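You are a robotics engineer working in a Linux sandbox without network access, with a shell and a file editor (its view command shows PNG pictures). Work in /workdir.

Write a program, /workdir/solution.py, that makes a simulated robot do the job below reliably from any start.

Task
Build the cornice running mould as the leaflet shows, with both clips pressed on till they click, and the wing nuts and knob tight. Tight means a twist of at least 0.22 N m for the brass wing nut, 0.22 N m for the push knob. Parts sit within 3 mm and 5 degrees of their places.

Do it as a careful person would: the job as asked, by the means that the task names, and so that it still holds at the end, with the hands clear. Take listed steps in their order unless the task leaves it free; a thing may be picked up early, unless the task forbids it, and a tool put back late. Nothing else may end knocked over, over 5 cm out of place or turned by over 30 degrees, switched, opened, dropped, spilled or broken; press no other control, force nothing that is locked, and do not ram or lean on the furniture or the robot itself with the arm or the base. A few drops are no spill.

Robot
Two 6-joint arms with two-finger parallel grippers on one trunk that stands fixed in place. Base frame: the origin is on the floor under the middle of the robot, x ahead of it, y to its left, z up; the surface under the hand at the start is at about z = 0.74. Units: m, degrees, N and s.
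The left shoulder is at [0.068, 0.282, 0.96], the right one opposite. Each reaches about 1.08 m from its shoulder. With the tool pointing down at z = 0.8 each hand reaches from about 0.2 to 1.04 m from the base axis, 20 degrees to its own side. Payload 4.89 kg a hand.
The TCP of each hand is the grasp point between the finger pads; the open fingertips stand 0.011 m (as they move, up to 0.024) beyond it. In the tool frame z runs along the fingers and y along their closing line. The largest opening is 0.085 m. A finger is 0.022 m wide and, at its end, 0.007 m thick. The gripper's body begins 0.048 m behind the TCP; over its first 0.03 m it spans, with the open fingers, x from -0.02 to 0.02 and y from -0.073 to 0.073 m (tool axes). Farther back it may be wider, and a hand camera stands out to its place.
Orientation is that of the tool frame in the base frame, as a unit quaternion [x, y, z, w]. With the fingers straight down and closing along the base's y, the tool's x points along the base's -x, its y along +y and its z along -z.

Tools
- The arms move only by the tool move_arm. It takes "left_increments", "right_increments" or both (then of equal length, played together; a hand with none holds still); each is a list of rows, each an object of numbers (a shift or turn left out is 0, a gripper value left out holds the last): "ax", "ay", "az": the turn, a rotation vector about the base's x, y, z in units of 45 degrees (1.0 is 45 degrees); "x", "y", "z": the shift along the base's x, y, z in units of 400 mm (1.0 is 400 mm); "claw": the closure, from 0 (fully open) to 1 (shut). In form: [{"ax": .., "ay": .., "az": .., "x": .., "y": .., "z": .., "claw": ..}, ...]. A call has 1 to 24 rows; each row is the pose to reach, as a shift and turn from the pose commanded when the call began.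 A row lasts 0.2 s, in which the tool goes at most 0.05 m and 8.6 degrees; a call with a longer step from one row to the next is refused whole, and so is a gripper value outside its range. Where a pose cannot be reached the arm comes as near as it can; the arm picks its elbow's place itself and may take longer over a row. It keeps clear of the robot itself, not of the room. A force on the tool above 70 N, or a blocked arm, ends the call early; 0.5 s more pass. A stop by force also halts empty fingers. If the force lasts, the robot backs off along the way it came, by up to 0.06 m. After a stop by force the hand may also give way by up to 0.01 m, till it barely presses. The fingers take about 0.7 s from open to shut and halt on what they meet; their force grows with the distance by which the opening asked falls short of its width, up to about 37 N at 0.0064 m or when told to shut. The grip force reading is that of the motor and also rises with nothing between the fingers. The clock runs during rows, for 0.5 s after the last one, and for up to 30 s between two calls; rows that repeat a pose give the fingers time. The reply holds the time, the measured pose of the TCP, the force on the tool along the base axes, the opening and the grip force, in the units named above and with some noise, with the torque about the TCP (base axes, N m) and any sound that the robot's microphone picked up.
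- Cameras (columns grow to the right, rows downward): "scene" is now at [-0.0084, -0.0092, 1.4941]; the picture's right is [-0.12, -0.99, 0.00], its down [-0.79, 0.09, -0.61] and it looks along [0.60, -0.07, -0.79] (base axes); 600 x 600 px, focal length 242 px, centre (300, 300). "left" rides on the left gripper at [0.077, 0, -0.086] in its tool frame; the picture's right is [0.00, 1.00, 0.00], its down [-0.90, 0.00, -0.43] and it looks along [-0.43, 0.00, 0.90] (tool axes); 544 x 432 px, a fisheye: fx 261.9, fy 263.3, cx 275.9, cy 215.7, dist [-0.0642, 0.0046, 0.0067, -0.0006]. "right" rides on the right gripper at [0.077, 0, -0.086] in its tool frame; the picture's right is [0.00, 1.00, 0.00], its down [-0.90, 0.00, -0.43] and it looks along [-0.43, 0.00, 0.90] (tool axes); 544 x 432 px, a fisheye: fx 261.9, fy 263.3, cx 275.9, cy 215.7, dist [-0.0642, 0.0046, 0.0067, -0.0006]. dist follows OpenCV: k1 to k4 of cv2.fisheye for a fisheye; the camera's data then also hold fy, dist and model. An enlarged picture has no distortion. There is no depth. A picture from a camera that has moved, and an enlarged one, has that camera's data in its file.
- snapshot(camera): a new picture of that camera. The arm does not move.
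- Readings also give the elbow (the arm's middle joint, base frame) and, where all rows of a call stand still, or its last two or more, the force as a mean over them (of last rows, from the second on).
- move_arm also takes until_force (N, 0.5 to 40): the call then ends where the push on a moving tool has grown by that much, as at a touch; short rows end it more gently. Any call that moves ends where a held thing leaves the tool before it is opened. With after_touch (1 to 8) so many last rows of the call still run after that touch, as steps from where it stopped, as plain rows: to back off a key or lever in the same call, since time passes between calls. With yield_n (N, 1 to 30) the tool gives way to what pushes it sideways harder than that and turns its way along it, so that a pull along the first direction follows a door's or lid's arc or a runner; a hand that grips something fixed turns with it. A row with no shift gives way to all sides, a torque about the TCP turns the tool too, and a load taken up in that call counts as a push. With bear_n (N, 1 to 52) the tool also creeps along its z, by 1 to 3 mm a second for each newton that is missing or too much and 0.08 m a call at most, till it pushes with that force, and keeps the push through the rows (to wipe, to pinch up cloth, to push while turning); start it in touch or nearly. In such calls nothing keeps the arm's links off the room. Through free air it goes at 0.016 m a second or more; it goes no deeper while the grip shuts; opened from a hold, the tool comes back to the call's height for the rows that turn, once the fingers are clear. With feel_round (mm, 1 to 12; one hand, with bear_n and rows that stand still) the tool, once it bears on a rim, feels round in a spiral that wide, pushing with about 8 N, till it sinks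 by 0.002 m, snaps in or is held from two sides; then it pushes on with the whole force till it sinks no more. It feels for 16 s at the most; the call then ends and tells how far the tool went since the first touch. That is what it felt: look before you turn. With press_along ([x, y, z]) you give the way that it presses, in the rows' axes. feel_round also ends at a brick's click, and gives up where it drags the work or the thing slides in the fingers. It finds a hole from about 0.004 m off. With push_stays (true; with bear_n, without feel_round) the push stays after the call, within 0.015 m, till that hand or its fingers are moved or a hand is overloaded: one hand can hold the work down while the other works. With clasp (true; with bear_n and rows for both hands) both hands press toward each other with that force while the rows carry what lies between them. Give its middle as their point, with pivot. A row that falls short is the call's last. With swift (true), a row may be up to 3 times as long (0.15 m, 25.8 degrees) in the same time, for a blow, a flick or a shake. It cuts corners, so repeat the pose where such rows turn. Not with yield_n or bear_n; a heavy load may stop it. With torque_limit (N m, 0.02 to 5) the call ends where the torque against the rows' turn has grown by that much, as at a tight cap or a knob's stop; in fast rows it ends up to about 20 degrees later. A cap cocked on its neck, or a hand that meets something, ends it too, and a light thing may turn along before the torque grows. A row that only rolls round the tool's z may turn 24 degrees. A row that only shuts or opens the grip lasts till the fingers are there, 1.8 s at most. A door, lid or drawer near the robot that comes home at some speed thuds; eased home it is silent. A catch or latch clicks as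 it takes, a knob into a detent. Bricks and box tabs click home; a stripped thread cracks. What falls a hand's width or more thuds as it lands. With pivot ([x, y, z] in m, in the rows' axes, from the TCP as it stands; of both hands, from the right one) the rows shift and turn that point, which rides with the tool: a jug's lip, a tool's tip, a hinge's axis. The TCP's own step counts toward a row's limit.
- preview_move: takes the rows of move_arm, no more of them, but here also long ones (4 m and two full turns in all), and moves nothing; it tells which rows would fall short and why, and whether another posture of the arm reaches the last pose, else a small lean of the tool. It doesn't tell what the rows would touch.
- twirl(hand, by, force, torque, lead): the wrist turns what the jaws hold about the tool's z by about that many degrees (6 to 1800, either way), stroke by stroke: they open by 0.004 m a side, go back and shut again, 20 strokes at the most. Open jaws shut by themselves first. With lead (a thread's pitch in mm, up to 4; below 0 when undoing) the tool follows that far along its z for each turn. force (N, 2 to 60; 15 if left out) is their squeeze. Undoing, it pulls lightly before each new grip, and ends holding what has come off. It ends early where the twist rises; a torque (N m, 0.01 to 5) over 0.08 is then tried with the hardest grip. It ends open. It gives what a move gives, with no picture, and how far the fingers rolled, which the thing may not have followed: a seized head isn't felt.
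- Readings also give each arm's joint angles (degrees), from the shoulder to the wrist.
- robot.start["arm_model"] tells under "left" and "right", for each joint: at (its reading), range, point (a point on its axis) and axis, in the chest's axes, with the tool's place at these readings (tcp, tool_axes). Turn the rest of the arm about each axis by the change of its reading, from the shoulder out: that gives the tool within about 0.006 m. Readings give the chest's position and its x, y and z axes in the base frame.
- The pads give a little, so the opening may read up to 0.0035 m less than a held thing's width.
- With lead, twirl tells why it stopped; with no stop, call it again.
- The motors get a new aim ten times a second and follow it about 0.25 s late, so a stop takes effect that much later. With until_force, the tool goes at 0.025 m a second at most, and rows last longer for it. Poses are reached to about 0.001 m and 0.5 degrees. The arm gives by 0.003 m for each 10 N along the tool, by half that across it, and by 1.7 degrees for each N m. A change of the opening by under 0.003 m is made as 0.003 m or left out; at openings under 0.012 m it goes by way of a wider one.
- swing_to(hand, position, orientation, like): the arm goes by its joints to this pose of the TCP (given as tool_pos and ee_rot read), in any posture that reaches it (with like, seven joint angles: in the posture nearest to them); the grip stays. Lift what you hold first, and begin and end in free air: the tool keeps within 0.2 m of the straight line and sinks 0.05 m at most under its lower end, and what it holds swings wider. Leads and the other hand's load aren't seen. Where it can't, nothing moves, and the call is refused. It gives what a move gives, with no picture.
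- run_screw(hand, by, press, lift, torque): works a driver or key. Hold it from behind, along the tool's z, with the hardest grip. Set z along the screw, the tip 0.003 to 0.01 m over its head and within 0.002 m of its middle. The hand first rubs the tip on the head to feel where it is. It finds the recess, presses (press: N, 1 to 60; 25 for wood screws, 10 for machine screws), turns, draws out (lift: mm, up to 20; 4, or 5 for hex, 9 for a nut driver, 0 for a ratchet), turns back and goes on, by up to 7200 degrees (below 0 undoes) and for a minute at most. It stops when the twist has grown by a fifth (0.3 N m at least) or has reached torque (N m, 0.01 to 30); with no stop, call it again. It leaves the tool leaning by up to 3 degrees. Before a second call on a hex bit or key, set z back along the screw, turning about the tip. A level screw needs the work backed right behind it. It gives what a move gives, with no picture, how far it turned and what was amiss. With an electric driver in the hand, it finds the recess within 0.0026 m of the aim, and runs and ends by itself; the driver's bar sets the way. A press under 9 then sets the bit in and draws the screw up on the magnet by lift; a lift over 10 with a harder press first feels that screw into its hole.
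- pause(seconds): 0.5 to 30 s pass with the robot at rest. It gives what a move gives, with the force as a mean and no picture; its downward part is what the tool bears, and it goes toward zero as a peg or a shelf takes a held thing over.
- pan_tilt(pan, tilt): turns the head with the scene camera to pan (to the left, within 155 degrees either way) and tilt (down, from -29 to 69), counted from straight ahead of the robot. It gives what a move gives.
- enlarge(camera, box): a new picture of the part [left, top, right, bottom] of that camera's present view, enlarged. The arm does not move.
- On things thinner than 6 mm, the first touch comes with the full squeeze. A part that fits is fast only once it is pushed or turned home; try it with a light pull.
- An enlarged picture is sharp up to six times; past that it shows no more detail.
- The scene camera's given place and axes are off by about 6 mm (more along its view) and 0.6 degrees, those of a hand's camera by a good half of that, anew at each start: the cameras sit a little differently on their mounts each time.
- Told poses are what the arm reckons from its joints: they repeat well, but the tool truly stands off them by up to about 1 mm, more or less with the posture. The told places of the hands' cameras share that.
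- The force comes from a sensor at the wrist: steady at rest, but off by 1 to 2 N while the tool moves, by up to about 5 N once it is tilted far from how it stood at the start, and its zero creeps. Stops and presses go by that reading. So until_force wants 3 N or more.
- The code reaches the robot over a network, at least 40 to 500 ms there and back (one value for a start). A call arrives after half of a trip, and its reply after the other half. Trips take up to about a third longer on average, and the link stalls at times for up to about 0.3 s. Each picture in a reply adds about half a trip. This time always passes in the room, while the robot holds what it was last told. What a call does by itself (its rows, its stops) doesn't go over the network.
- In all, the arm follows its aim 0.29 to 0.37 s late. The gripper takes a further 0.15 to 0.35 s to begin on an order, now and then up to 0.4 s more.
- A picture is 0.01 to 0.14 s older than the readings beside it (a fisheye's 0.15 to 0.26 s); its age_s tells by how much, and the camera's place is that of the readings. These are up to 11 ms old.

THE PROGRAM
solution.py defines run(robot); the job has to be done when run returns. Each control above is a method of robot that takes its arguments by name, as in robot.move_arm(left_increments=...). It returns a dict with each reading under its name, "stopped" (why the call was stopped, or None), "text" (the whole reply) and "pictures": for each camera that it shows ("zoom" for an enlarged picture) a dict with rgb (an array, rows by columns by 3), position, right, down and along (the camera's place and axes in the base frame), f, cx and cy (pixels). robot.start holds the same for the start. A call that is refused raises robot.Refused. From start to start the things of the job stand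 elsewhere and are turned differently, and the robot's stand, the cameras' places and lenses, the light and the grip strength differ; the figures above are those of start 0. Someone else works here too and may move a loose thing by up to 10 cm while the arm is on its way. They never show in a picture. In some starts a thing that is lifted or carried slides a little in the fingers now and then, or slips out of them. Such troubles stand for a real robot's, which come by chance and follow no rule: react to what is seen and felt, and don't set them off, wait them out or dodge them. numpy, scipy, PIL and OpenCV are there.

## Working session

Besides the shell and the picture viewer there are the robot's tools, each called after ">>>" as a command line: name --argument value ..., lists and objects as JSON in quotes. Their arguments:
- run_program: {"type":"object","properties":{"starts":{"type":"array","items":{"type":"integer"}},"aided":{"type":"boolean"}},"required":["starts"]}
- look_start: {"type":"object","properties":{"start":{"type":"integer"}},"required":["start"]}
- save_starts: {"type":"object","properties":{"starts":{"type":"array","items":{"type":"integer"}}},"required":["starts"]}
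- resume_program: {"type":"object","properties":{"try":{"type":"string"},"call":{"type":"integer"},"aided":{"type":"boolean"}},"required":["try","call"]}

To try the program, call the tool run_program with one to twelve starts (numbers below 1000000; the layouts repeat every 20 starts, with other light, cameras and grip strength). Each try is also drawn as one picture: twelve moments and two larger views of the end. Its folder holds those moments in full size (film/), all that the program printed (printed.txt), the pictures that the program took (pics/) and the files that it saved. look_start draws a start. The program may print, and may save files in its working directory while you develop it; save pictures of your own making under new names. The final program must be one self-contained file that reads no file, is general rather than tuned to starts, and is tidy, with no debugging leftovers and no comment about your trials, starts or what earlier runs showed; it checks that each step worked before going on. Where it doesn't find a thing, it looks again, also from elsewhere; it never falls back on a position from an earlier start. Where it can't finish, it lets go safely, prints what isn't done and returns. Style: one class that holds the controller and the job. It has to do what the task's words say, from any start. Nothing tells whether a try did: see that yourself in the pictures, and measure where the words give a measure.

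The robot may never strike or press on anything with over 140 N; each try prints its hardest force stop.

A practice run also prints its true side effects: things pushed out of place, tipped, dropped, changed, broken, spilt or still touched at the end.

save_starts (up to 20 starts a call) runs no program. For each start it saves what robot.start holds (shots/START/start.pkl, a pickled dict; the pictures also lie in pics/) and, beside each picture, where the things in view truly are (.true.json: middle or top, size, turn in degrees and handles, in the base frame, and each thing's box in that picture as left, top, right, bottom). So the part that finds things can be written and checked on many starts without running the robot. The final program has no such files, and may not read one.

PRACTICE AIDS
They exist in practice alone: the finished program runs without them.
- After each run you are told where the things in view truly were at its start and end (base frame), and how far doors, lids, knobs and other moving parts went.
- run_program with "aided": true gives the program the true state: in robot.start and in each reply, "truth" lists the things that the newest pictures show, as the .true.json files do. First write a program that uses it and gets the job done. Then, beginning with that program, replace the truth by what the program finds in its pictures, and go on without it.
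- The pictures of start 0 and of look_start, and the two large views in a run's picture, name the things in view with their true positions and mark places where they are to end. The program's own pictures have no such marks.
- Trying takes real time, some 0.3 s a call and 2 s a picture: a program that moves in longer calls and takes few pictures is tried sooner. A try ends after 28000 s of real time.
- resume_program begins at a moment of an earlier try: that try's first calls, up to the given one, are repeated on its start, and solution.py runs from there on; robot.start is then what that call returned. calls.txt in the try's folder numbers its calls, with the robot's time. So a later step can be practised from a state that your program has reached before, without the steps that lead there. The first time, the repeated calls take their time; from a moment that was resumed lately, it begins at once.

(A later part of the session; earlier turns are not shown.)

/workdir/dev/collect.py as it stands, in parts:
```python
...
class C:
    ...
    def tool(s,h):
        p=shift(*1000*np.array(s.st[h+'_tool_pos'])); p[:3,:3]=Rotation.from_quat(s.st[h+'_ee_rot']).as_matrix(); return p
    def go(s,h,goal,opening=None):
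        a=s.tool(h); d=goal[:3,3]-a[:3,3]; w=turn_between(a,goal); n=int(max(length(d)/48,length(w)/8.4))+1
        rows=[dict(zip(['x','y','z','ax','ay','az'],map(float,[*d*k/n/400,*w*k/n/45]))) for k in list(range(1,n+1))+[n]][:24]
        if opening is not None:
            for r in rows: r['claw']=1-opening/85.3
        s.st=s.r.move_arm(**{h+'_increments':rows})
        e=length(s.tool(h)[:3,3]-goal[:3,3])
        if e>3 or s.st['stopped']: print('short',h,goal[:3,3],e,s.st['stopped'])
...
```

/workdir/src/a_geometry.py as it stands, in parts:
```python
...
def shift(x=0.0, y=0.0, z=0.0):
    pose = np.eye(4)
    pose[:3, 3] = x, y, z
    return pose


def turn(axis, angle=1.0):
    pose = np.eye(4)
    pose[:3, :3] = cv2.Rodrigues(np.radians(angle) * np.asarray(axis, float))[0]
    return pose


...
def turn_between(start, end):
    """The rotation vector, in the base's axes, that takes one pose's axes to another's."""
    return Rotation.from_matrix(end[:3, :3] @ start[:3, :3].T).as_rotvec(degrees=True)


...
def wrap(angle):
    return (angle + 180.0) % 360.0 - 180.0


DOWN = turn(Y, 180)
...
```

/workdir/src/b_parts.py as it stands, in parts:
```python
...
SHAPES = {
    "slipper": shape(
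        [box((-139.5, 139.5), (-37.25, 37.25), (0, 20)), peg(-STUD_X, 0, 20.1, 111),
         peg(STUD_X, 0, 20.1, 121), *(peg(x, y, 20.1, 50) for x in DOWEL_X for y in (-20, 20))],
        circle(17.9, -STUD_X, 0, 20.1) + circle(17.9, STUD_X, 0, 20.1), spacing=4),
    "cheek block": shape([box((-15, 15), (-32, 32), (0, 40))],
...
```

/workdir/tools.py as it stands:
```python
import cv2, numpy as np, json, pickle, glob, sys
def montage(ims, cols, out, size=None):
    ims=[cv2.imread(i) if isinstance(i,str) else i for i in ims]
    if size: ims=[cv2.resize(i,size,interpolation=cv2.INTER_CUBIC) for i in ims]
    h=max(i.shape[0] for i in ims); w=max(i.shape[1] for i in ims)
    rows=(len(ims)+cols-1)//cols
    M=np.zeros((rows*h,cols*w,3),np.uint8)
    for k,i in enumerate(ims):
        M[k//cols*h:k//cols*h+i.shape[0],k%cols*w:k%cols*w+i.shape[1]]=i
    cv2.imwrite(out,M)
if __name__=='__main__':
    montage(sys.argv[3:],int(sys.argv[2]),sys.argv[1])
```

>>> run_program --starts '[20,21,22,23,24,26,27,29,31,33,34,37]' --aided true

```text
start 20: the program ran to its end; ended at 85 s after 56 calls; force stops 0; side effects: none; picture: runs/008_start20/film.png
truly, at the start (base frame, m): mould slipper middle [0.294, 0.014, 0.8], turned 108.0 degrees; cheek block middle [0.273, -0.335, 0.76], turned 43.0 degrees; cheek block middle [0.621, -0.211, 0.76], turned -87.0 degrees; mould stock middle [0.435, 0.21, 0.811], turned -90.0 degrees; zinc cornice profile middle [0.435, 0.27, 0.794], turned -90.0 degrees; packing piece middle [0.37, 0.33, 0.805], turned -90.0 degrees; red pillar middle [0.469, 0.115, 0.751], turned -89.0 degrees; brace middle [0.528, -0.132, 0.745], turned -91.0 degrees; green pillar middle [0.411, -0.312, 0.777], turned 41.0 degrees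; brace middle [0.408, 0.037, 0.745], turned -87.0 degrees; saddle clip middle [0.594, 0.039, 0.751], turned -83.0 degrees; saddle clip middle [0.49, 0.066, 0.751], turned -89.0 degrees; brass wing nut middle [0.52, -0.294, 0.75], turned -23.0 degrees; brass wing nut middle [0.497, -0.378, 0.75], turned -128.0 degrees; push knob middle [0.587, -0.036, 0.763], turned 154.0 degrees; cornice middle [0.47, -0.51, 0.757], turned -6.0 degrees
truly, at the end (base frame, m): mould slipper middle [0.294, 0.014, 0.8], turned 108.0 degrees; cheek block middle [0.273, -0.335, 0.76], turned 43.0 degrees; cheek block middle [0.621, -0.211, 0.76], turned -87.0 degrees; mould stock middle [0.435, 0.21, 0.811], turned -90.0 degrees; zinc cornice profile middle [0.435, 0.27, 0.794], turned -90.0 degrees; packing piece middle [0.37, 0.33, 0.805], turned -90.0 degrees; red pillar middle [0.469, 0.115, 0.751], turned -89.0 degrees; brace middle [0.528, -0.132, 0.745], turned -91.0 degrees; green pillar middle [0.411, -0.312, 0.777], turned 41.0 degrees; brace middle [0.408, 0.037, 0.745], turned -87.0 degrees; saddle clip middle [0.594, 0.039, 0.751], turned -83.0 degrees; saddle clip middle [0.49, 0.066, 0.751], turned -89.0 degrees; brass wing nut middle [0.52, -0.294, 0.75], turned -23.0 degrees; brass wing nut middle [0.497, -0.378, 0.75], turned -128.0 degrees; push knob middle [0.587, -0.036, 0.763], turned 154.0 degrees; carton left wall middle [0.39, -0.66, 0.748], turned to 2.0 degrees (shut 90.0, open 0.0)
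truly, parts that move: carton left wall turns from 90 (shut) to 0 (open) degrees: 2 at the start, 2 to 2 on the way, 2 at the end
short left [ 273. -335.  910.] 67.77086394609414 None

start 21: the program ran to its end; ended at 87 s after 56 calls; force stops 0; side effects: none; picture: runs/008_start21/film.png
truly, at the start (base frame, m): mould slipper middle [0.386, -0.009, 0.8], turned 82.0 degrees; cheek block middle [0.277, 0.063, 0.76], turned -156.0 degrees; cheek block middle [0.266, -0.098, 0.76], turned 145.0 degrees; mould stock middle [0.435, 0.21, 0.811], turned -90.0 degrees; zinc cornice profile middle [0.435, 0.27, 0.794], turned -90.0 degrees; packing piece middle [0.37, 0.33, 0.805], turned -90.0 degrees; red pillar middle [0.516, 0.135, 0.772], turned 74.0 degrees; brace middle [0.543, -0.026, 0.745], turned 80.0 degrees; green pillar middle [0.462, -0.4, 0.777], turned 46.0 degrees; brace middle [0.583, -0.327, 0.745], turned 1.0 degrees; saddle clip middle [0.578, 0.146, 0.751], turned -7.0 degrees; saddle clip middle [0.255, 0.191, 0.751], turned -47.0 degrees; brass wing nut middle [0.388, -0.356, 0.75], turned 61.0 degrees; brass wing nut middle [0.243, -0.29, 0.75], turned -15.0 degrees; push knob middle [0.586, -0.381, 0.763], turned 92.0 degrees; cornice middle [0.47, -0.51, 0.757], turned -6.0 degrees
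truly, at the end (base frame, m): mould slipper middle [0.386, -0.009, 0.8], turned 82.0 degrees; cheek block middle [0.277, 0.063, 0.76], turned -156.0 degrees; cheek block middle [0.266, -0.098, 0.76], turned 145.0 degrees; mould stock middle [0.435, 0.21, 0.811], turned -90.0 degrees; zinc cornice profile middle [0.435, 0.27, 0.794], turned -90.0 degrees; packing piece middle [0.37, 0.33, 0.805], turned -90.0 degrees; red pillar middle [0.516, 0.135, 0.772], turned 74.0 degrees; brace middle [0.543, -0.026, 0.745], turned 80.0 degrees; green pillar middle [0.462, -0.4, 0.777], turned 46.0 degrees; brace middle [0.583, -0.327, 0.745], turned 1.0 degrees; saddle clip middle [0.578, 0.146, 0.751], turned -7.0 degrees; saddle clip middle [0.255, 0.191, 0.751], turned -47.0 degrees; brass wing nut middle [0.388, -0.356, 0.75], turned 61.0 degrees; brass wing nut middle [0.243, -0.29, 0.75], turned -15.0 degrees; push knob middle [0.586, -0.381, 0.763], turned 92.0 degrees; carton left wall middle [0.39, -0.66, 0.748], turned to 2.0 degrees (shut 90.0, open 0.0)
truly, parts that move: carton left wall turns from 90 (shut) to 0 (open) degrees: 2 at the start, 2 to 2 on the way, 2 at the end
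short left [ 243. -290.  910.] 56.464590674156156 None

start 22: the program ran to its end; ended at 89 s after 56 calls; force stops 0; side effects: none; picture: runs/008_start22/film.png
truly, at the start (base frame, m): mould slipper middle [0.342, 0.085, 0.8], turned 93.0 degrees; cheek block middle [0.282, -0.135, 0.76], turned 32.0 degrees; cheek block middle [0.327, -0.276, 0.76], turned -37.0 degrees; mould stock middle [0.435, 0.26, 0.811], turned -90.0 degrees; zinc cornice profile middle [0.435, 0.32, 0.794], turned -90.0 degrees; packing piece middle [0.37, 0.38, 0.805], turned -90.0 degrees; red pillar middle [0.406, -0.01, 0.763], turned -42.0 degrees; brace middle [0.457, -0.092, 0.745], turned 95.0 degrees; green pillar middle [0.58, -0.185, 0.777], turned -59.0 degrees; brace middle [0.543, -0.058, 0.745], turned -76.0 degrees; saddle clip middle [0.488, 0.099, 0.751], turned -93.0 degrees; saddle clip middle [0.245, 0.182, 0.751], turned 58.0 degrees; brass wing nut middle [0.533, -0.241, 0.75], turned -46.0 degrees; brass wing nut middle [0.249, -0.38, 0.75], turned 69.0 degrees; push knob middle [0.411, -0.272, 0.763], turned 140.0 degrees; running mould leaflet middle [0.728, 0.108, 0.873], turned -80.0 degrees
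truly, at the end (base frame, m): mould slipper middle [0.342, 0.085, 0.8], turned 93.0 degrees; cheek block middle [0.282, -0.135, 0.76], turned 32.0 degrees; cheek block middle [0.327, -0.276, 0.76], turned -37.0 degrees; mould stock middle [0.435, 0.26, 0.811], turned -90.0 degrees; zinc cornice profile middle [0.435, 0.32, 0.794], turned -90.0 degrees; packing piece middle [0.37, 0.38, 0.805], turned -90.0 degrees; red pillar middle [0.406, -0.01, 0.763], turned -42.0 degrees; brace middle [0.457, -0.092, 0.745], turned 95.0 degrees; green pillar middle [0.58, -0.185, 0.777], turned -59.0 degrees; brace middle [0.543, -0.058, 0.745], turned -76.0 degrees; saddle clip middle [0.488, 0.099, 0.751], turned -93.0 degrees; saddle clip middle [0.245, 0.182, 0.751], turned 58.0 degrees; brass wing nut middle [0.533, -0.241, 0.75], turned -46.0 degrees; brass wing nut middle [0.249, -0.38, 0.75], turned 69.0 degrees; push knob middle [0.411, -0.272, 0.763], turned 140.0 degrees; carton left wall middle [0.39, -0.61, 0.748], turned to 2.0 degrees (shut 90.0, open 0.0)
truly, parts that move: carton left wall turns from 90 (shut) to 0 (open) degrees: 2 at the start, 2 to 2 on the way, 2 at the end
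short left [ 249. -380.  910.] 154.37049588570997 None
short right [245. 182. 910.] 13.568714014231405 None

start 23: the program ran to its end; ended at 109 s after 56 calls; force stops 0; side effects: none; picture: runs/008_start23/film.png
truly, at the start (base frame, m): mould slipper middle [0.287, 0.119, 0.8], turned -104.0 degrees; cheek block middle [0.457, 0.197, 0.76], turned -121.0 degrees; cheek block middle [0.474, -0.331, 0.76], turned 71.0 degrees; mould stock middle [0.435, 0.31, 0.811], turned -90.0 degrees; zinc cornice profile middle [0.435, 0.37, 0.794], turned -90.0 degrees; packing piece middle [0.37, 0.43, 0.805], turned -90.0 degrees; red pillar middle [0.553, -0.037, 0.772], turned 168.0 degrees; brace middle [0.46, -0.167, 0.745], turned 79.0 degrees; green pillar middle [0.581, -0.235, 0.777], turned 167.0 degrees; brace middle [0.571, -0.189, 0.745], turned -121.0 degrees; saddle clip middle [0.609, 0.194, 0.751], turned -68.0 degrees; saddle clip middle [0.524, 0.124, 0.751], turned -152.0 degrees; brass wing nut middle [0.314, -0.137, 0.75], turned 91.0 degrees; brass wing nut middle [0.456, 0.093, 0.75], turned 143.0 degrees; push knob middle [0.295, -0.272, 0.763], turned -159.0 degrees; cornice middle [0.47, -0.41, 0.757], turned -6.0 degrees
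truly, at the end (base frame, m): mould slipper middle [0.287, 0.119, 0.8], turned -104.0 degrees; cheek block middle [0.457, 0.197, 0.76], turned -121.0 degrees; cheek block middle [0.474, -0.331, 0.76], turned 71.0 degrees; mould stock middle [0.435, 0.31, 0.811], turned -90.0 degrees; zinc cornice profile middle [0.435, 0.37, 0.794], turned -90.0 degrees; packing piece middle [0.37, 0.43, 0.805], turned -90.0 degrees; red pillar middle [0.553, -0.037, 0.772], turned 168.0 degrees; brace middle [0.46, -0.167, 0.745], turned 79.0 degrees; green pillar middle [0.581, -0.235, 0.777], turned 167.0 degrees; brace middle [0.571, -0.189, 0.745], turned -121.0 degrees; saddle clip middle [0.609, 0.194, 0.751], turned -68.0 degrees; saddle clip middle [0.524, 0.124, 0.751], turned -152.0 degrees; brass wing nut middle [0.314, -0.137, 0.75], turned 91.0 degrees; brass wing nut middle [0.456, 0.093, 0.75], turned 143.0 degrees; push knob middle [0.295, -0.272, 0.763], turned -159.0 degrees; carton left wall middle [0.39, -0.56, 0.748], turned to 2.0 degrees (shut 90.0, open 0.0)
truly, parts that move: carton left wall turns from 90 (shut) to 0 (open) degrees: 2 at the start, 2 to 2 on the way, 2 at the end
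short left [ 295. -272.  910.] 46.352022609590605 None

start 24: the program ran to its end; ended at 96 s after 56 calls; force stops 0; side effects: none; picture: runs/008_start24/film.png
truly, at the start (base frame, m): mould slipper middle [0.365, 0.053, 0.8], turned -92.0 degrees; cheek block middle [0.249, -0.12, 0.76], turned -90.0 degrees; cheek block middle [0.293, -0.264, 0.76], turned 79.0 degrees; mould stock middle [0.435, 0.26, 0.811], turned -90.0 degrees; zinc cornice profile middle [0.435, 0.32, 0.794], turned -90.0 degrees; packing piece middle [0.37, 0.38, 0.805], turned -90.0 degrees; red pillar middle [0.413, -0.242, 0.772], turned -149.0 degrees; brace middle [0.474, -0.094, 0.745], turned -89.0 degrees; green pillar middle [0.592, 0.037, 0.777], turned 128.0 degrees; brace middle [0.582, -0.094, 0.745], turned -102.0 degrees; saddle clip middle [0.528, 0.109, 0.751], turned 82.0 degrees; saddle clip middle [0.529, 0.036, 0.751], turned -116.0 degrees; brass wing nut middle [0.27, 0.064, 0.75], turned 178.0 degrees; brass wing nut middle [0.233, -0.024, 0.75], turned 116.0 degrees; push knob middle [0.359, -0.192, 0.763], turned 113.0 degrees; running mould leaflet middle [0.745, 0.124, 0.873], turned -89.0 degrees
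truly, at the end (base frame, m): mould slipper middle [0.365, 0.053, 0.8], turned -92.0 degrees; cheek block middle [0.249, -0.12, 0.76], turned -90.0 degrees; cheek block middle [0.293, -0.264, 0.76], turned 79.0 degrees; mould stock middle [0.435, 0.26, 0.811], turned -90.0 degrees; zinc cornice profile middle [0.435, 0.32, 0.794], turned -90.0 degrees; packing piece middle [0.37, 0.38, 0.805], turned -90.0 degrees; red pillar middle [0.413, -0.242, 0.772], turned -149.0 degrees; brace middle [0.474, -0.094, 0.745], turned -89.0 degrees; green pillar middle [0.592, 0.037, 0.777], turned 128.0 degrees; brace middle [0.582, -0.094, 0.745], turned -102.0 degrees; saddle clip middle [0.528, 0.109, 0.751], turned 82.0 degrees; saddle clip middle [0.529, 0.036, 0.751], turned -116.0 degrees; brass wing nut middle [0.27, 0.064, 0.75], turned 178.0 degrees; brass wing nut middle [0.233, -0.024, 0.75], turned 116.0 degrees; push knob middle [0.359, -0.192, 0.763], turned 113.0 degrees; carton left wall middle [0.39, -0.61, 0.748], turned to 2.0 degrees (shut 90.0, open 0.0)
truly, parts that move: carton left wall turns from 90 (shut) to 0 (open) degrees: 2 at the start, 2 to 2 on the way, 2 at the end
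short left [ 293. -264.  910.] 15.530936868070762 None

start 26: the program ran to its end; ended at 102 s after 56 calls; force stops 0; side effects: none; picture: runs/008_start26/film.png
truly, at the start (base frame, m): mould slipper middle [0.441, 0.196, 0.8], turned 4.0 degrees; cheek block middle [0.247, -0.227, 0.76], turned 38.0 degrees; cheek block middle [0.538, -0.169, 0.76], turned -12.0 degrees; mould stock middle [0.435, 0.36, 0.811], turned -90.0 degrees; zinc cornice profile middle [0.435, 0.42, 0.794], turned -90.0 degrees; packing piece middle [0.37, 0.48, 0.805], turned -90.0 degrees; red pillar middle [0.315, -0.066, 0.772], turned -102.0 degrees; brace middle [0.486, 0.001, 0.745], turned -98.0 degrees; green pillar middle [0.228, 0.074, 0.777], turned -99.0 degrees; brace middle [0.55, -0.024, 0.745], turned -95.0 degrees; saddle clip middle [0.226, 0.338, 0.751], turned 83.0 degrees; saddle clip middle [0.377, 0.022, 0.751], turned -156.0 degrees; brass wing nut middle [0.311, 0.037, 0.75], turned 122.0 degrees; brass wing nut middle [0.558, -0.253, 0.75], turned 44.0 degrees; push knob middle [0.332, -0.143, 0.763], turned 96.0 degrees; running mould leaflet middle [0.697, 0.132, 0.873], turned -90.0 degrees
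truly, at the end (base frame, m): mould slipper middle [0.441, 0.196, 0.8], turned 4.0 degrees; cheek block middle [0.247, -0.227, 0.76], turned 38.0 degrees; cheek block middle [0.538, -0.169, 0.76], turned -12.0 degrees; mould stock middle [0.435, 0.36, 0.811], turned -90.0 degrees; zinc cornice profile middle [0.435, 0.42, 0.794], turned -90.0 degrees; packing piece middle [0.37, 0.48, 0.805], turned -90.0 degrees; red pillar middle [0.315, -0.066, 0.772], turned -102.0 degrees; brace middle [0.486, 0.001, 0.745], turned -98.0 degrees; green pillar middle [0.228, 0.074, 0.777], turned -99.0 degrees; brace middle [0.55, -0.024, 0.745], turned -95.0 degrees; saddle clip middle [0.226, 0.338, 0.751], turned 83.0 degrees; saddle clip middle [0.377, 0.022, 0.751], turned -156.0 degrees; brass wing nut middle [0.311, 0.037, 0.75], turned 122.0 degrees; brass wing nut middle [0.558, -0.253, 0.75], turned 44.0 degrees; push knob middle [0.332, -0.143, 0.763], turned 96.0 degrees; carton back wall middle [0.39, -0.69, 0.751], turned to 178.0 degrees (shut 90.0, open 0.0)
truly, parts that move: carton back wall turns from 90 (shut) to 0 (open) degrees: 178 at the start, 178 to 178 on the way, 178 at the end
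short left [ 247. -227.  910.] 26.485090145211917 None
short right [226. 338. 910.] 134.19545446847295 None

start 27: the program ran to its end; ended at 84 s after 56 calls; force stops 0; side effects: none; picture: runs/008_start27/film.png
truly, at the start (base frame, m): mould slipper middle [0.355, 0.06, 0.8], turned -90.0 degrees; cheek block middle [0.261, -0.071, 0.76], turned 115.0 degrees; cheek block middle [0.265, 0.123, 0.76], turned 23.0 degrees; mould stock middle [0.435, 0.26, 0.811], turned -90.0 degrees; zinc cornice profile middle [0.435, 0.32, 0.794], turned -90.0 degrees; packing piece middle [0.37, 0.38, 0.805], turned -90.0 degrees; red pillar middle [0.534, 0.166, 0.751], turned -4.0 degrees; brace middle [0.532, 0.111, 0.745], turned -2.0 degrees; green pillar middle [0.503, -0.211, 0.777], turned -156.0 degrees; brace middle [0.647, -0.221, 0.745], turned 9.0 degrees; saddle clip middle [0.605, 0.156, 0.751], turned -38.0 degrees; saddle clip middle [0.485, 0.203, 0.751], turned 125.0 degrees; brass wing nut middle [0.575, -0.119, 0.75], turned -76.0 degrees; brass wing nut middle [0.236, -0.304, 0.75], turned -176.0 degrees; push knob middle [0.448, -0.072, 0.763], turned -107.0 degrees; running mould leaflet middle [0.753, 0.102, 0.873], turned -93.0 degrees
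truly, at the end (base frame, m): mould slipper middle [0.355, 0.06, 0.8], turned -90.0 degrees; cheek block middle [0.261, -0.071, 0.76], turned 115.0 degrees; cheek block middle [0.265, 0.123, 0.76], turned 23.0 degrees; mould stock middle [0.435, 0.26, 0.811], turned -90.0 degrees; zinc cornice profile middle [0.435, 0.32, 0.794], turned -90.0 degrees; packing piece middle [0.37, 0.38, 0.805], turned -90.0 degrees; red pillar middle [0.534, 0.166, 0.751], turned -4.0 degrees; brace middle [0.532, 0.111, 0.745], turned -2.0 degrees; green pillar middle [0.503, -0.211, 0.777], turned -156.0 degrees; brace middle [0.647, -0.221, 0.745], turned 9.0 degrees; saddle clip middle [0.605, 0.156, 0.751], turned -38.0 degrees; saddle clip middle [0.485, 0.203, 0.751], turned 125.0 degrees; brass wing nut middle [0.575, -0.119, 0.75], turned -76.0 degrees; brass wing nut middle [0.236, -0.304, 0.75], turned -176.0 degrees; push knob middle [0.448, -0.072, 0.763], turned -107.0 degrees; carton left wall middle [0.39, -0.61, 0.748], turned to 2.0 degrees (shut 90.0, open 0.0)
truly, parts that move: carton left wall turns from 90 (shut) to 0 (open) degrees: 2 at the start, 2 to 2 on the way, 2 at the end
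short left [ 236. -304.  910.] 96.03213003989863 None

start 29: the program ran to its end; ended at 82 s after 56 calls; force stops 0; side effects: none; picture: runs/008_start29/film.png
truly, at the start (base frame, m): mould slipper middle [0.44, 0.224, 0.8], turned -14.0 degrees; cheek block middle [0.238, 0.148, 0.76], turned 151.0 degrees; cheek block middle [0.355, 0.076, 0.76], turned 49.0 degrees; mould stock middle [0.435, 0.36, 0.811], turned -90.0 degrees; zinc cornice profile middle [0.435, 0.42, 0.794], turned -90.0 degrees; packing piece middle [0.37, 0.48, 0.805], turned -90.0 degrees; red pillar middle [0.557, -0.097, 0.782], turned -78.0 degrees; brace middle [0.491, 0.001, 0.745], turned -87.0 degrees; green pillar middle [0.236, -0.075, 0.777], turned -179.0 degrees; brace middle [0.556, -0.054, 0.745], turned -85.0 degrees; saddle clip middle [0.285, 0.062, 0.751], turned 130.0 degrees; saddle clip middle [0.284, 0.328, 0.751], turned -102.0 degrees; brass wing nut middle [0.458, -0.289, 0.75], turned 162.0 degrees; brass wing nut middle [0.524, -0.249, 0.75], turned -87.0 degrees; push knob middle [0.487, -0.169, 0.763], turned -10.0 degrees; rosette middle [0.385, -0.28, 0.751], turned -84.0 degrees
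truly, at the end (base frame, m): mould slipper middle [0.44, 0.224, 0.8], turned -14.0 degrees; cheek block middle [0.238, 0.148, 0.76], turned 151.0 degrees; cheek block middle [0.355, 0.076, 0.76], turned 49.0 degrees; mould stock middle [0.435, 0.36, 0.811], turned -90.0 degrees; zinc cornice profile middle [0.435, 0.42, 0.794], turned -90.0 degrees; packing piece middle [0.37, 0.48, 0.805], turned -90.0 degrees; red pillar middle [0.557, -0.097, 0.782], turned -78.0 degrees; brace middle [0.491, 0.001, 0.745], turned -87.0 degrees; green pillar middle [0.236, -0.075, 0.777], turned -179.0 degrees; brace middle [0.556, -0.054, 0.745], turned -85.0 degrees; saddle clip middle [0.285, 0.062, 0.751], turned 130.0 degrees; saddle clip middle [0.284, 0.328, 0.751], turned -102.0 degrees; brass wing nut middle [0.458, -0.289, 0.75], turned 162.0 degrees; brass wing nut middle [0.524, -0.249, 0.75], turned -87.0 degrees; push knob middle [0.487, -0.169, 0.763], turned -10.0 degrees; carton back wall middle [0.39, -0.69, 0.751], turned to 178.0 degrees (shut 90.0, open 0.0)
truly, parts that move: carton back wall turns from 90 (shut) to 0 (open) degrees: 178 at the start, 178 to 178 on the way, 178 at the end
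short right [284. 328. 910.] 91.96107872355564 None

start 31: the program ran to its end; ended at 91 s after 56 calls; force stops 0; side effects: none; picture: runs/008_start31/film.png
truly, at the start (base frame, m): mould slipper middle [0.441, 0.099, 0.8], turned -174.0 degrees; cheek block middle [0.266, -0.345, 0.76], turned -122.0 degrees; cheek block middle [0.263, -0.139, 0.76], turned -175.0 degrees; mould stock middle [0.435, 0.26, 0.811], turned -90.0 degrees; zinc cornice profile middle [0.435, 0.32, 0.794], turned -90.0 degrees; packing piece middle [0.37, 0.38, 0.805], turned -90.0 degrees; red pillar middle [0.435, 0.001, 0.751], turned -94.0 degrees; brace middle [0.574, -0.172, 0.745], turned -79.0 degrees; green pillar middle [0.341, -0.314, 0.777], turned 43.0 degrees; brace middle [0.484, -0.092, 0.745], turned -98.0 degrees; saddle clip middle [0.36, -0.056, 0.751], turned -33.0 degrees; saddle clip middle [0.3, 0.209, 0.751], turned 67.0 degrees; brass wing nut middle [0.337, 0.003, 0.75], turned 72.0 degrees; brass wing nut middle [0.469, -0.218, 0.75], turned -17.0 degrees; push knob middle [0.527, -0.322, 0.763], turned -95.0 degrees; running mould leaflet middle [0.753, 0.156, 0.873], turned -96.0 degrees
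truly, at the end (base frame, m): mould slipper middle [0.441, 0.099, 0.8], turned -174.0 degrees; cheek block middle [0.266, -0.345, 0.76], turned -122.0 degrees; cheek block middle [0.263, -0.139, 0.76], turned -175.0 degrees; mould stock middle [0.435, 0.26, 0.811], turned -90.0 degrees; zinc cornice profile middle [0.435, 0.32, 0.794], turned -90.0 degrees; packing piece middle [0.37, 0.38, 0.805], turned -90.0 degrees; red pillar middle [0.435, 0.001, 0.751], turned -94.0 degrees; brace middle [0.574, -0.172, 0.745], turned -79.0 degrees; green pillar middle [0.341, -0.314, 0.777], turned 43.0 degrees; brace middle [0.484, -0.092, 0.745], turned -98.0 degrees; saddle clip middle [0.36, -0.056, 0.751], turned -33.0 degrees; saddle clip middle [0.3, 0.209, 0.751], turned 67.0 degrees; brass wing nut middle [0.337, 0.003, 0.75], turned 72.0 degrees; brass wing nut middle [0.469, -0.218, 0.75], turned -17.0 degrees; push knob middle [0.527, -0.322, 0.763], turned -95.0 degrees; carton left wall middle [0.39, -0.61, 0.748], turned to 2.0 degrees (shut 90.0, open 0.0)
truly, parts that move: carton left wall turns from 90 (shut) to 0 (open) degrees: 2 at the start, 2 to 2 on the way, 2 at the end
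short left [ 266. -345.  910.] 73.67156846436757 None

start 33: the program ran to its end; ended at 84 s after 56 calls; force stops 0; side effects: none; picture: runs/008_start33/film.png
truly, at the start (base frame, m): mould slipper middle [0.467, 0.16, 0.8], turned -1.0 degrees; cheek block middle [0.407, 0.059, 0.76], turned 132.0 degrees; cheek block middle [0.497, 0.003, 0.76], turned -38.0 degrees; mould stock middle [0.435, 0.31, 0.811], turned -90.0 degrees; zinc cornice profile middle [0.435, 0.37, 0.794], turned -90.0 degrees; packing piece middle [0.37, 0.43, 0.805], turned -90.0 degrees; red pillar middle [0.387, 0.232, 0.772], turned 177.0 degrees; brace middle [0.282, 0.137, 0.745], turned 92.0 degrees; green pillar middle [0.51, 0.07, 0.777], turned -88.0 degrees; brace middle [0.541, -0.209, 0.745], turned 118.0 degrees; saddle clip middle [0.337, 0.022, 0.751], turned 93.0 degrees; saddle clip middle [0.522, 0.24, 0.751], turned -149.0 degrees; brass wing nut middle [0.287, -0.1, 0.75], turned 95.0 degrees; brass wing nut middle [0.357, -0.191, 0.75], turned 70.0 degrees; push knob middle [0.287, -0.28, 0.763], turned 23.0 degrees; running mould leaflet middle [0.749, 0.061, 0.873], turned -93.0 degrees
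truly, at the end (base frame, m): mould slipper middle [0.467, 0.16, 0.8], turned -1.0 degrees; cheek block middle [0.407, 0.059, 0.76], turned 132.0 degrees; cheek block middle [0.497, 0.003, 0.76], turned -38.0 degrees; mould stock middle [0.435, 0.31, 0.811], turned -90.0 degrees; zinc cornice profile middle [0.435, 0.37, 0.794], turned -90.0 degrees; packing piece middle [0.37, 0.43, 0.805], turned -90.0 degrees; red pillar middle [0.387, 0.232, 0.772], turned 177.0 degrees; brace middle [0.282, 0.137, 0.745], turned 92.0 degrees; green pillar middle [0.51, 0.07, 0.777], turned -88.0 degrees; brace middle [0.541, -0.209, 0.745], turned 118.0 degrees; saddle clip middle [0.337, 0.022, 0.751], turned 93.0 degrees; saddle clip middle [0.522, 0.24, 0.751], turned -149.0 degrees; brass wing nut middle [0.287, -0.1, 0.75], turned 95.0 degrees; brass wing nut middle [0.357, -0.191, 0.75], turned 70.0 degrees; push knob middle [0.287, -0.28, 0.763], turned 23.0 degrees; carton left wall middle [0.39, -0.56, 0.748], turned to 2.0 degrees (shut 90.0, open 0.0)
truly, parts that move: carton left wall turns from 90 (shut) to 0 (open) degrees: 2 at the start, 2 to 2 on the way, 2 at the end
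short left [ 287. -280.  910.] 58.19115052995599 None

start 34: the program ran to its end; ended at 88 s after 56 calls; force stops 0; side effects: none; picture: runs/008_start34/film.png
truly, at the start (base frame, m): mould slipper middle [0.355, 0.06, 0.8], turned -90.0 degrees; cheek block middle [0.25, 0.071, 0.76], turned 48.0 degrees; cheek block middle [0.334, -0.267, 0.76], turned 133.0 degrees; mould stock middle [0.435, 0.26, 0.811], turned -90.0 degrees; zinc cornice profile middle [0.435, 0.32, 0.794], turned -90.0 degrees; packing piece middle [0.37, 0.38, 0.805], turned -90.0 degrees; red pillar middle [0.448, -0.016, 0.772], turned 1.0 degrees; brace middle [0.474, -0.151, 0.745], turned -94.0 degrees; green pillar middle [0.431, -0.069, 0.761], turned 122.0 degrees; brace middle [0.552, -0.258, 0.745], turned 77.0 degrees; saddle clip middle [0.439, 0.066, 0.751], turned -128.0 degrees; saddle clip middle [0.606, 0.124, 0.751], turned 90.0 degrees; brass wing nut middle [0.278, -0.153, 0.75], turned 23.0 degrees; brass wing nut middle [0.6, -0.11, 0.75], turned -128.0 degrees; push knob middle [0.589, -0.014, 0.763], turned 159.0 degrees; running mould leaflet middle [0.75, 0.046, 0.873], turned -90.0 degrees
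truly, at the end (base frame, m): mould slipper middle [0.355, 0.06, 0.8], turned -90.0 degrees; cheek block middle [0.25, 0.071, 0.76], turned 48.0 degrees; cheek block middle [0.334, -0.267, 0.76], turned 133.0 degrees; mould stock middle [0.435, 0.26, 0.811], turned -90.0 degrees; zinc cornice profile middle [0.435, 0.32, 0.794], turned -90.0 degrees; packing piece middle [0.37, 0.38, 0.805], turned -90.0 degrees; red pillar middle [0.448, -0.016, 0.772], turned 1.0 degrees; brace middle [0.474, -0.151, 0.745], turned -94.0 degrees; green pillar middle [0.431, -0.069, 0.761], turned 122.0 degrees; brace middle [0.552, -0.258, 0.745], turned 77.0 degrees; saddle clip middle [0.439, 0.066, 0.751], turned -128.0 degrees; saddle clip middle [0.606, 0.124, 0.751], turned 90.0 degrees; brass wing nut middle [0.278, -0.153, 0.75], turned 23.0 degrees; brass wing nut middle [0.6, -0.11, 0.75], turned -128.0 degrees; push knob middle [0.589, -0.014, 0.763], turned 159.0 degrees; carton left wall middle [0.39, -0.61, 0.748], turned to 2.0 degrees (shut 90.0, open 0.0)
truly, parts that move: carton left wall turns from 90 (shut) to 0 (open) degrees: 2 at the start, 2 to 2 on the way, 2 at the end

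start 37: the program ran to its end; ended at 97 s after 56 calls; force stops 0; side effects: none; picture: runs/008_start37/film.png
truly, at the start (base frame, m): mould slipper middle [0.37, 0.012, 0.8], turned -85.0 degrees; cheek block middle [0.5, -0.008, 0.76], turned 75.0 degrees; cheek block middle [0.35, -0.336, 0.76], turned -39.0 degrees; mould stock middle [0.435, 0.21, 0.811], turned -90.0 degrees; zinc cornice profile middle [0.435, 0.27, 0.794], turned -90.0 degrees; packing piece middle [0.37, 0.33, 0.805], turned -90.0 degrees; red pillar middle [0.515, -0.307, 0.751], turned -79.0 degrees; brace middle [0.472, -0.176, 0.745], turned -84.0 degrees; green pillar middle [0.273, -0.093, 0.777], turned 142.0 degrees; brace middle [0.559, -0.189, 0.745], turned -85.0 degrees; saddle clip middle [0.607, 0.089, 0.751], turned -105.0 degrees; saddle clip middle [0.604, 0.011, 0.751], turned 94.0 degrees; brass wing nut middle [0.496, -0.331, 0.75], turned -2.0 degrees; brass wing nut middle [0.279, -0.351, 0.75], turned -89.0 degrees; push knob middle [0.259, -0.415, 0.763], turned 178.0 degrees; running mould leaflet middle [0.748, 0.021, 0.873], turned -89.0 degrees
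truly, at the end (base frame, m): mould slipper middle [0.37, 0.012, 0.8], turned -85.0 degrees; cheek block middle [0.5, -0.008, 0.76], turned 75.0 degrees; cheek block middle [0.35, -0.336, 0.76], turned -39.0 degrees; mould stock middle [0.435, 0.21, 0.811], turned -90.0 degrees; zinc cornice profile middle [0.435, 0.27, 0.794], turned -90.0 degrees; packing piece middle [0.37, 0.33, 0.805], turned -90.0 degrees; red pillar middle [0.515, -0.307, 0.751], turned -79.0 degrees; brace middle [0.472, -0.176, 0.745], turned -84.0 degrees; green pillar middle [0.273, -0.093, 0.777], turned 142.0 degrees; brace middle [0.559, -0.189, 0.745], turned -85.0 degrees; saddle clip middle [0.607, 0.089, 0.751], turned -105.0 degrees; saddle clip middle [0.604, 0.011, 0.751], turned 94.0 degrees; brass wing nut middle [0.496, -0.331, 0.75], turned -2.0 degrees; brass wing nut middle [0.279, -0.351, 0.75], turned -89.0 degrees; push knob middle [0.259, -0.415, 0.763], turned 178.0 degrees; carton left wall middle [0.39, -0.66, 0.748], turned to 2.0 degrees (shut 90.0, open 0.0)
truly, parts that move: carton left wall turns from 90 (shut) to 0 (open) degrees: 2 at the start, 2 to 2 on the way, 2 at the end
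short left [ 279. -351.  910.] 68.82659369749456 None
short left [ 259. -415.  910.] 167.78012397182215 None
```

```bash
cd /workdir; ls runs; df -h . | tail -1; du -sh runs
```

```text
001_start0
003_start0
004_start0
005_start0
006_start0
007_start0
008_start20
008_start21
008_start22
008_start23
008_start24
008_start26
008_start27
008_start29
008_start31
008_start33
008_start34
008_start37
/dev/vda        252G  1.9G   80G   3% /
498M	runs
```

```bash
cd /workdir
sed '/^def run/,$d' dev/collect.py > dev/c0.py; cat src/[abc]_*.py dev/c0.py - > solution.py <<'EOF'
def run(robot):
    c=C(robot)
    park={'left':shift(430,620,1080)@DOWN,'right':shift(430,-620,1080)@DOWN}
    def pv(h,goal):
        a=c.tool(h); rows=[]
        for g in (shift(z=150)@goal,goal):
            rows.append(dict(zip(['x','y','z','ax','ay','az'],map(float,[*(g[:3,3]-a[:3,3])/400,*turn_between(a,g)/45]))))
        t=robot.preview_move(**{h+'_increments':rows})['text']
        if 'short' not in t: return '.'
        k='B' if 'body' in t else 'O' if 'other arm' in t else 'S' if 'itself' in t else 'J' if 'joint' in t else '?'
        seen[k]=t; return k
    seen={}
    pts=((226,338),(284,328),(249,380),(259,415),(236,304),(230,200),(230,0))
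    def table(h,nm,pts=pts): print(nm,h,' '.join(''.join(pv(h,shift(x,y,766)@turn(Z,w)@DOWN) for w in (-135,-90,0,90,135)) for x,y in pts))
    c.go('right',shift(450,0,1000)@DOWN)
    for p in ((430,620,1080),(650,420,1150),(250,760,1100),(380,450,1250)):
        c.go('left',shift(*p)@DOWN); print(c.st['left_joint angles']); table('right',p)
    c.go('right',park['right']); c.go('left',shift(450,250,1080)@DOWN)
    table('left','normal')
    q=list(c.st['left_joint angles']); print(q)
    q[4]-=180; q[5]=-90; q[6]=wrap(q[6]+180-90)
    g=shift(400,250,1080)@turn(Z,90)@DOWN
    t=c.st['clock']
    c.st=robot.swing_to(hand='left',position=list(g[:3,3]/1000),orientation=list(Rotation.from_matrix(g[:3,:3]).as_quat()),like=q)
    print(c.st['left_joint angles'],c.st['clock']-t,c.st['text'].split('\n')[-1])
    table('left','flipped'); table('left','flipped',((400,0),(600,0),(650,200),(400,-200),(300,-200),(600,-200)))
    c.go('left',shift(226,338,900)@turn(Z,135)@DOWN); print(c.st['left_joint angles']); robot.snapshot(camera='scene');robot.snapshot(camera='left')
    for k in seen: print(k,seen[k])
EOF
```

```text
(no output)
```

>>> run_program --starts '[6]'

```text
start 6: the program ran to its end; ended at 47 s after 251 calls; force stops 0; side effects: none; picture: runs/009_start6/film.png
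truly, at the start (base frame, m): mould slipper middle [0.441, 0.196, 0.8], turned 4.0 degrees; cheek block middle [0.247, -0.227, 0.76], turned 38.0 degrees; cheek block middle [0.538, -0.169, 0.76], turned -12.0 degrees; mould stock middle [0.435, 0.36, 0.811], turned -90.0 degrees; zinc cornice profile middle [0.435, 0.42, 0.794], turned -90.0 degrees; packing piece middle [0.37, 0.48, 0.805], turned -90.0 degrees; red pillar middle [0.315, -0.066, 0.772], turned -102.0 degrees; brace middle [0.486, 0.001, 0.745], turned -98.0 degrees; green pillar middle [0.228, 0.074, 0.777], turned -99.0 degrees; brace middle [0.55, -0.024, 0.745], turned -95.0 degrees; saddle clip middle [0.226, 0.338, 0.751], turned 83.0 degrees; saddle clip middle [0.377, 0.022, 0.751], turned -156.0 degrees; brass wing nut middle [0.311, 0.038, 0.75], turned 122.0 degrees; brass wing nut middle [0.558, -0.253, 0.75], turned 44.0 degrees; push knob middle [0.332, -0.143, 0.763], turned 96.0 degrees; running mould leaflet middle [0.697, 0.132, 0.873], turned -90.0 degrees
truly, at the end (base frame, m): mould slipper middle [0.441, 0.196, 0.8], turned 4.0 degrees; cheek block middle [0.247, -0.227, 0.76], turned 38.0 degrees; cheek block middle [0.538, -0.169, 0.76], turned -12.0 degrees; mould stock middle [0.435, 0.36, 0.811], turned -90.0 degrees; zinc cornice profile middle [0.435, 0.42, 0.794], turned -90.0 degrees; packing piece middle [0.37, 0.48, 0.805], turned -90.0 degrees; red pillar middle [0.315, -0.066, 0.772], turned -102.0 degrees; brace middle [0.486, 0.001, 0.745], turned -98.0 degrees; green pillar middle [0.228, 0.074, 0.777], turned -99.0 degrees; brace middle [0.55, -0.024, 0.745], turned -95.0 degrees; saddle clip middle [0.226, 0.338, 0.751], turned 83.0 degrees; saddle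 clip middle [0.377, 0.022, 0.751], turned -156.0 degrees; brass wing nut middle [0.311, 0.038, 0.75], turned 122.0 degrees; brass wing nut middle [0.558, -0.253, 0.75], turned 44.0 degrees; push knob middle [0.332, -0.143, 0.763], turned 96.0 degrees; carton back wall middle [0.39, -0.69, 0.751], turned to 178.0 degrees (shut 90.0, open 0.0)
truly, parts that move: carton back wall turns from 90 (shut) to 0 (open) degrees: 178 at the start, 178 to 178 on the way, 178 at the end
[-47.0, -12.1, 0.0, 109.9, 97.7, 90.0, -47.0]
(430, 620, 1080) right OOOOO OOOOO OOOOO OOOOO OOOOO JOO.O J....
[-13.1, 11.3, 0.0, 76.5, 87.8, 90.1, -13.1]
(650, 420, 1150) right JOOOO J.... JOOOO JOOOO JOOOO J.O.. J....
[-80.9, -17.2, 0.0, 110.6, 93.4, 90.0, -80.9]
(250, 760, 1100) right OOOOO OOOOO OOOOO OOOOO JOOOO J.... J....
[-30.1, -24.1, 0.0, 92.6, 68.6, 89.9, -30.1]
(380, 450, 1250) right OOOOO JOOO. JOOOO JOOOO OOOOO J.O.. J....
normal left BBBBB BBBBB BBBBB BBBBB BBBBB ..... ....J
[5.1, -11.3, 0.0, 109.3, 97.7, 89.9, 5.1]
[5.8, -18.6, 0.0, 114.6, 96.2, 89.9, 96.0] 6.199999999999999 head pan, tilt: [14.4, 56.8]
flipped left JJBBB JJBBB JJBBB JJBBB JJBBB JJ... JJ..J
flipped left JJ... JJ... JJ... JJ..J JJ..J JJ...
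short left [226. 338. 900.] 31.801415062855312 None
[-13.5, -49.8, 0.0, 150.3, 100.5, 90.1, 115.9]
O right hand would fall short: row 1, 2 (row 1: the arm would meet the other arm; short by 0.007 m and 0.0 degrees; another posture of the arm reaches the last pose)
J left hand would fall short: row 1, 2 (row 1: joint 6 at its end (1 is at the shoulder); short by 0.339 m and 117.0 degrees; another posture of the arm reaches the last pose)
B left hand would fall short: row 2 (row 2: the arm would meet the robot's body; short by 0.094 m and 0.0 degrees; another posture of the arm reaches the last pose)
```

```bash
cd /workdir
python3 - <<'EOF'
from tools import *
ims=[]
for s in (20,22,23,26,27,29,31,37):
    log=pickle.load(open(f'runs/008_start{s}/log.pkl','rb'))
    ims+=[cv2.resize(log[i][2]['rgb'][...,::-1],(400,330),interpolation=cv2.INTER_AREA) for i in (3 if s%2 else 2+2*(s==22),6)]
montage(ims,4,'tmp/a.png')
EOF
```

```text
(no output)
```

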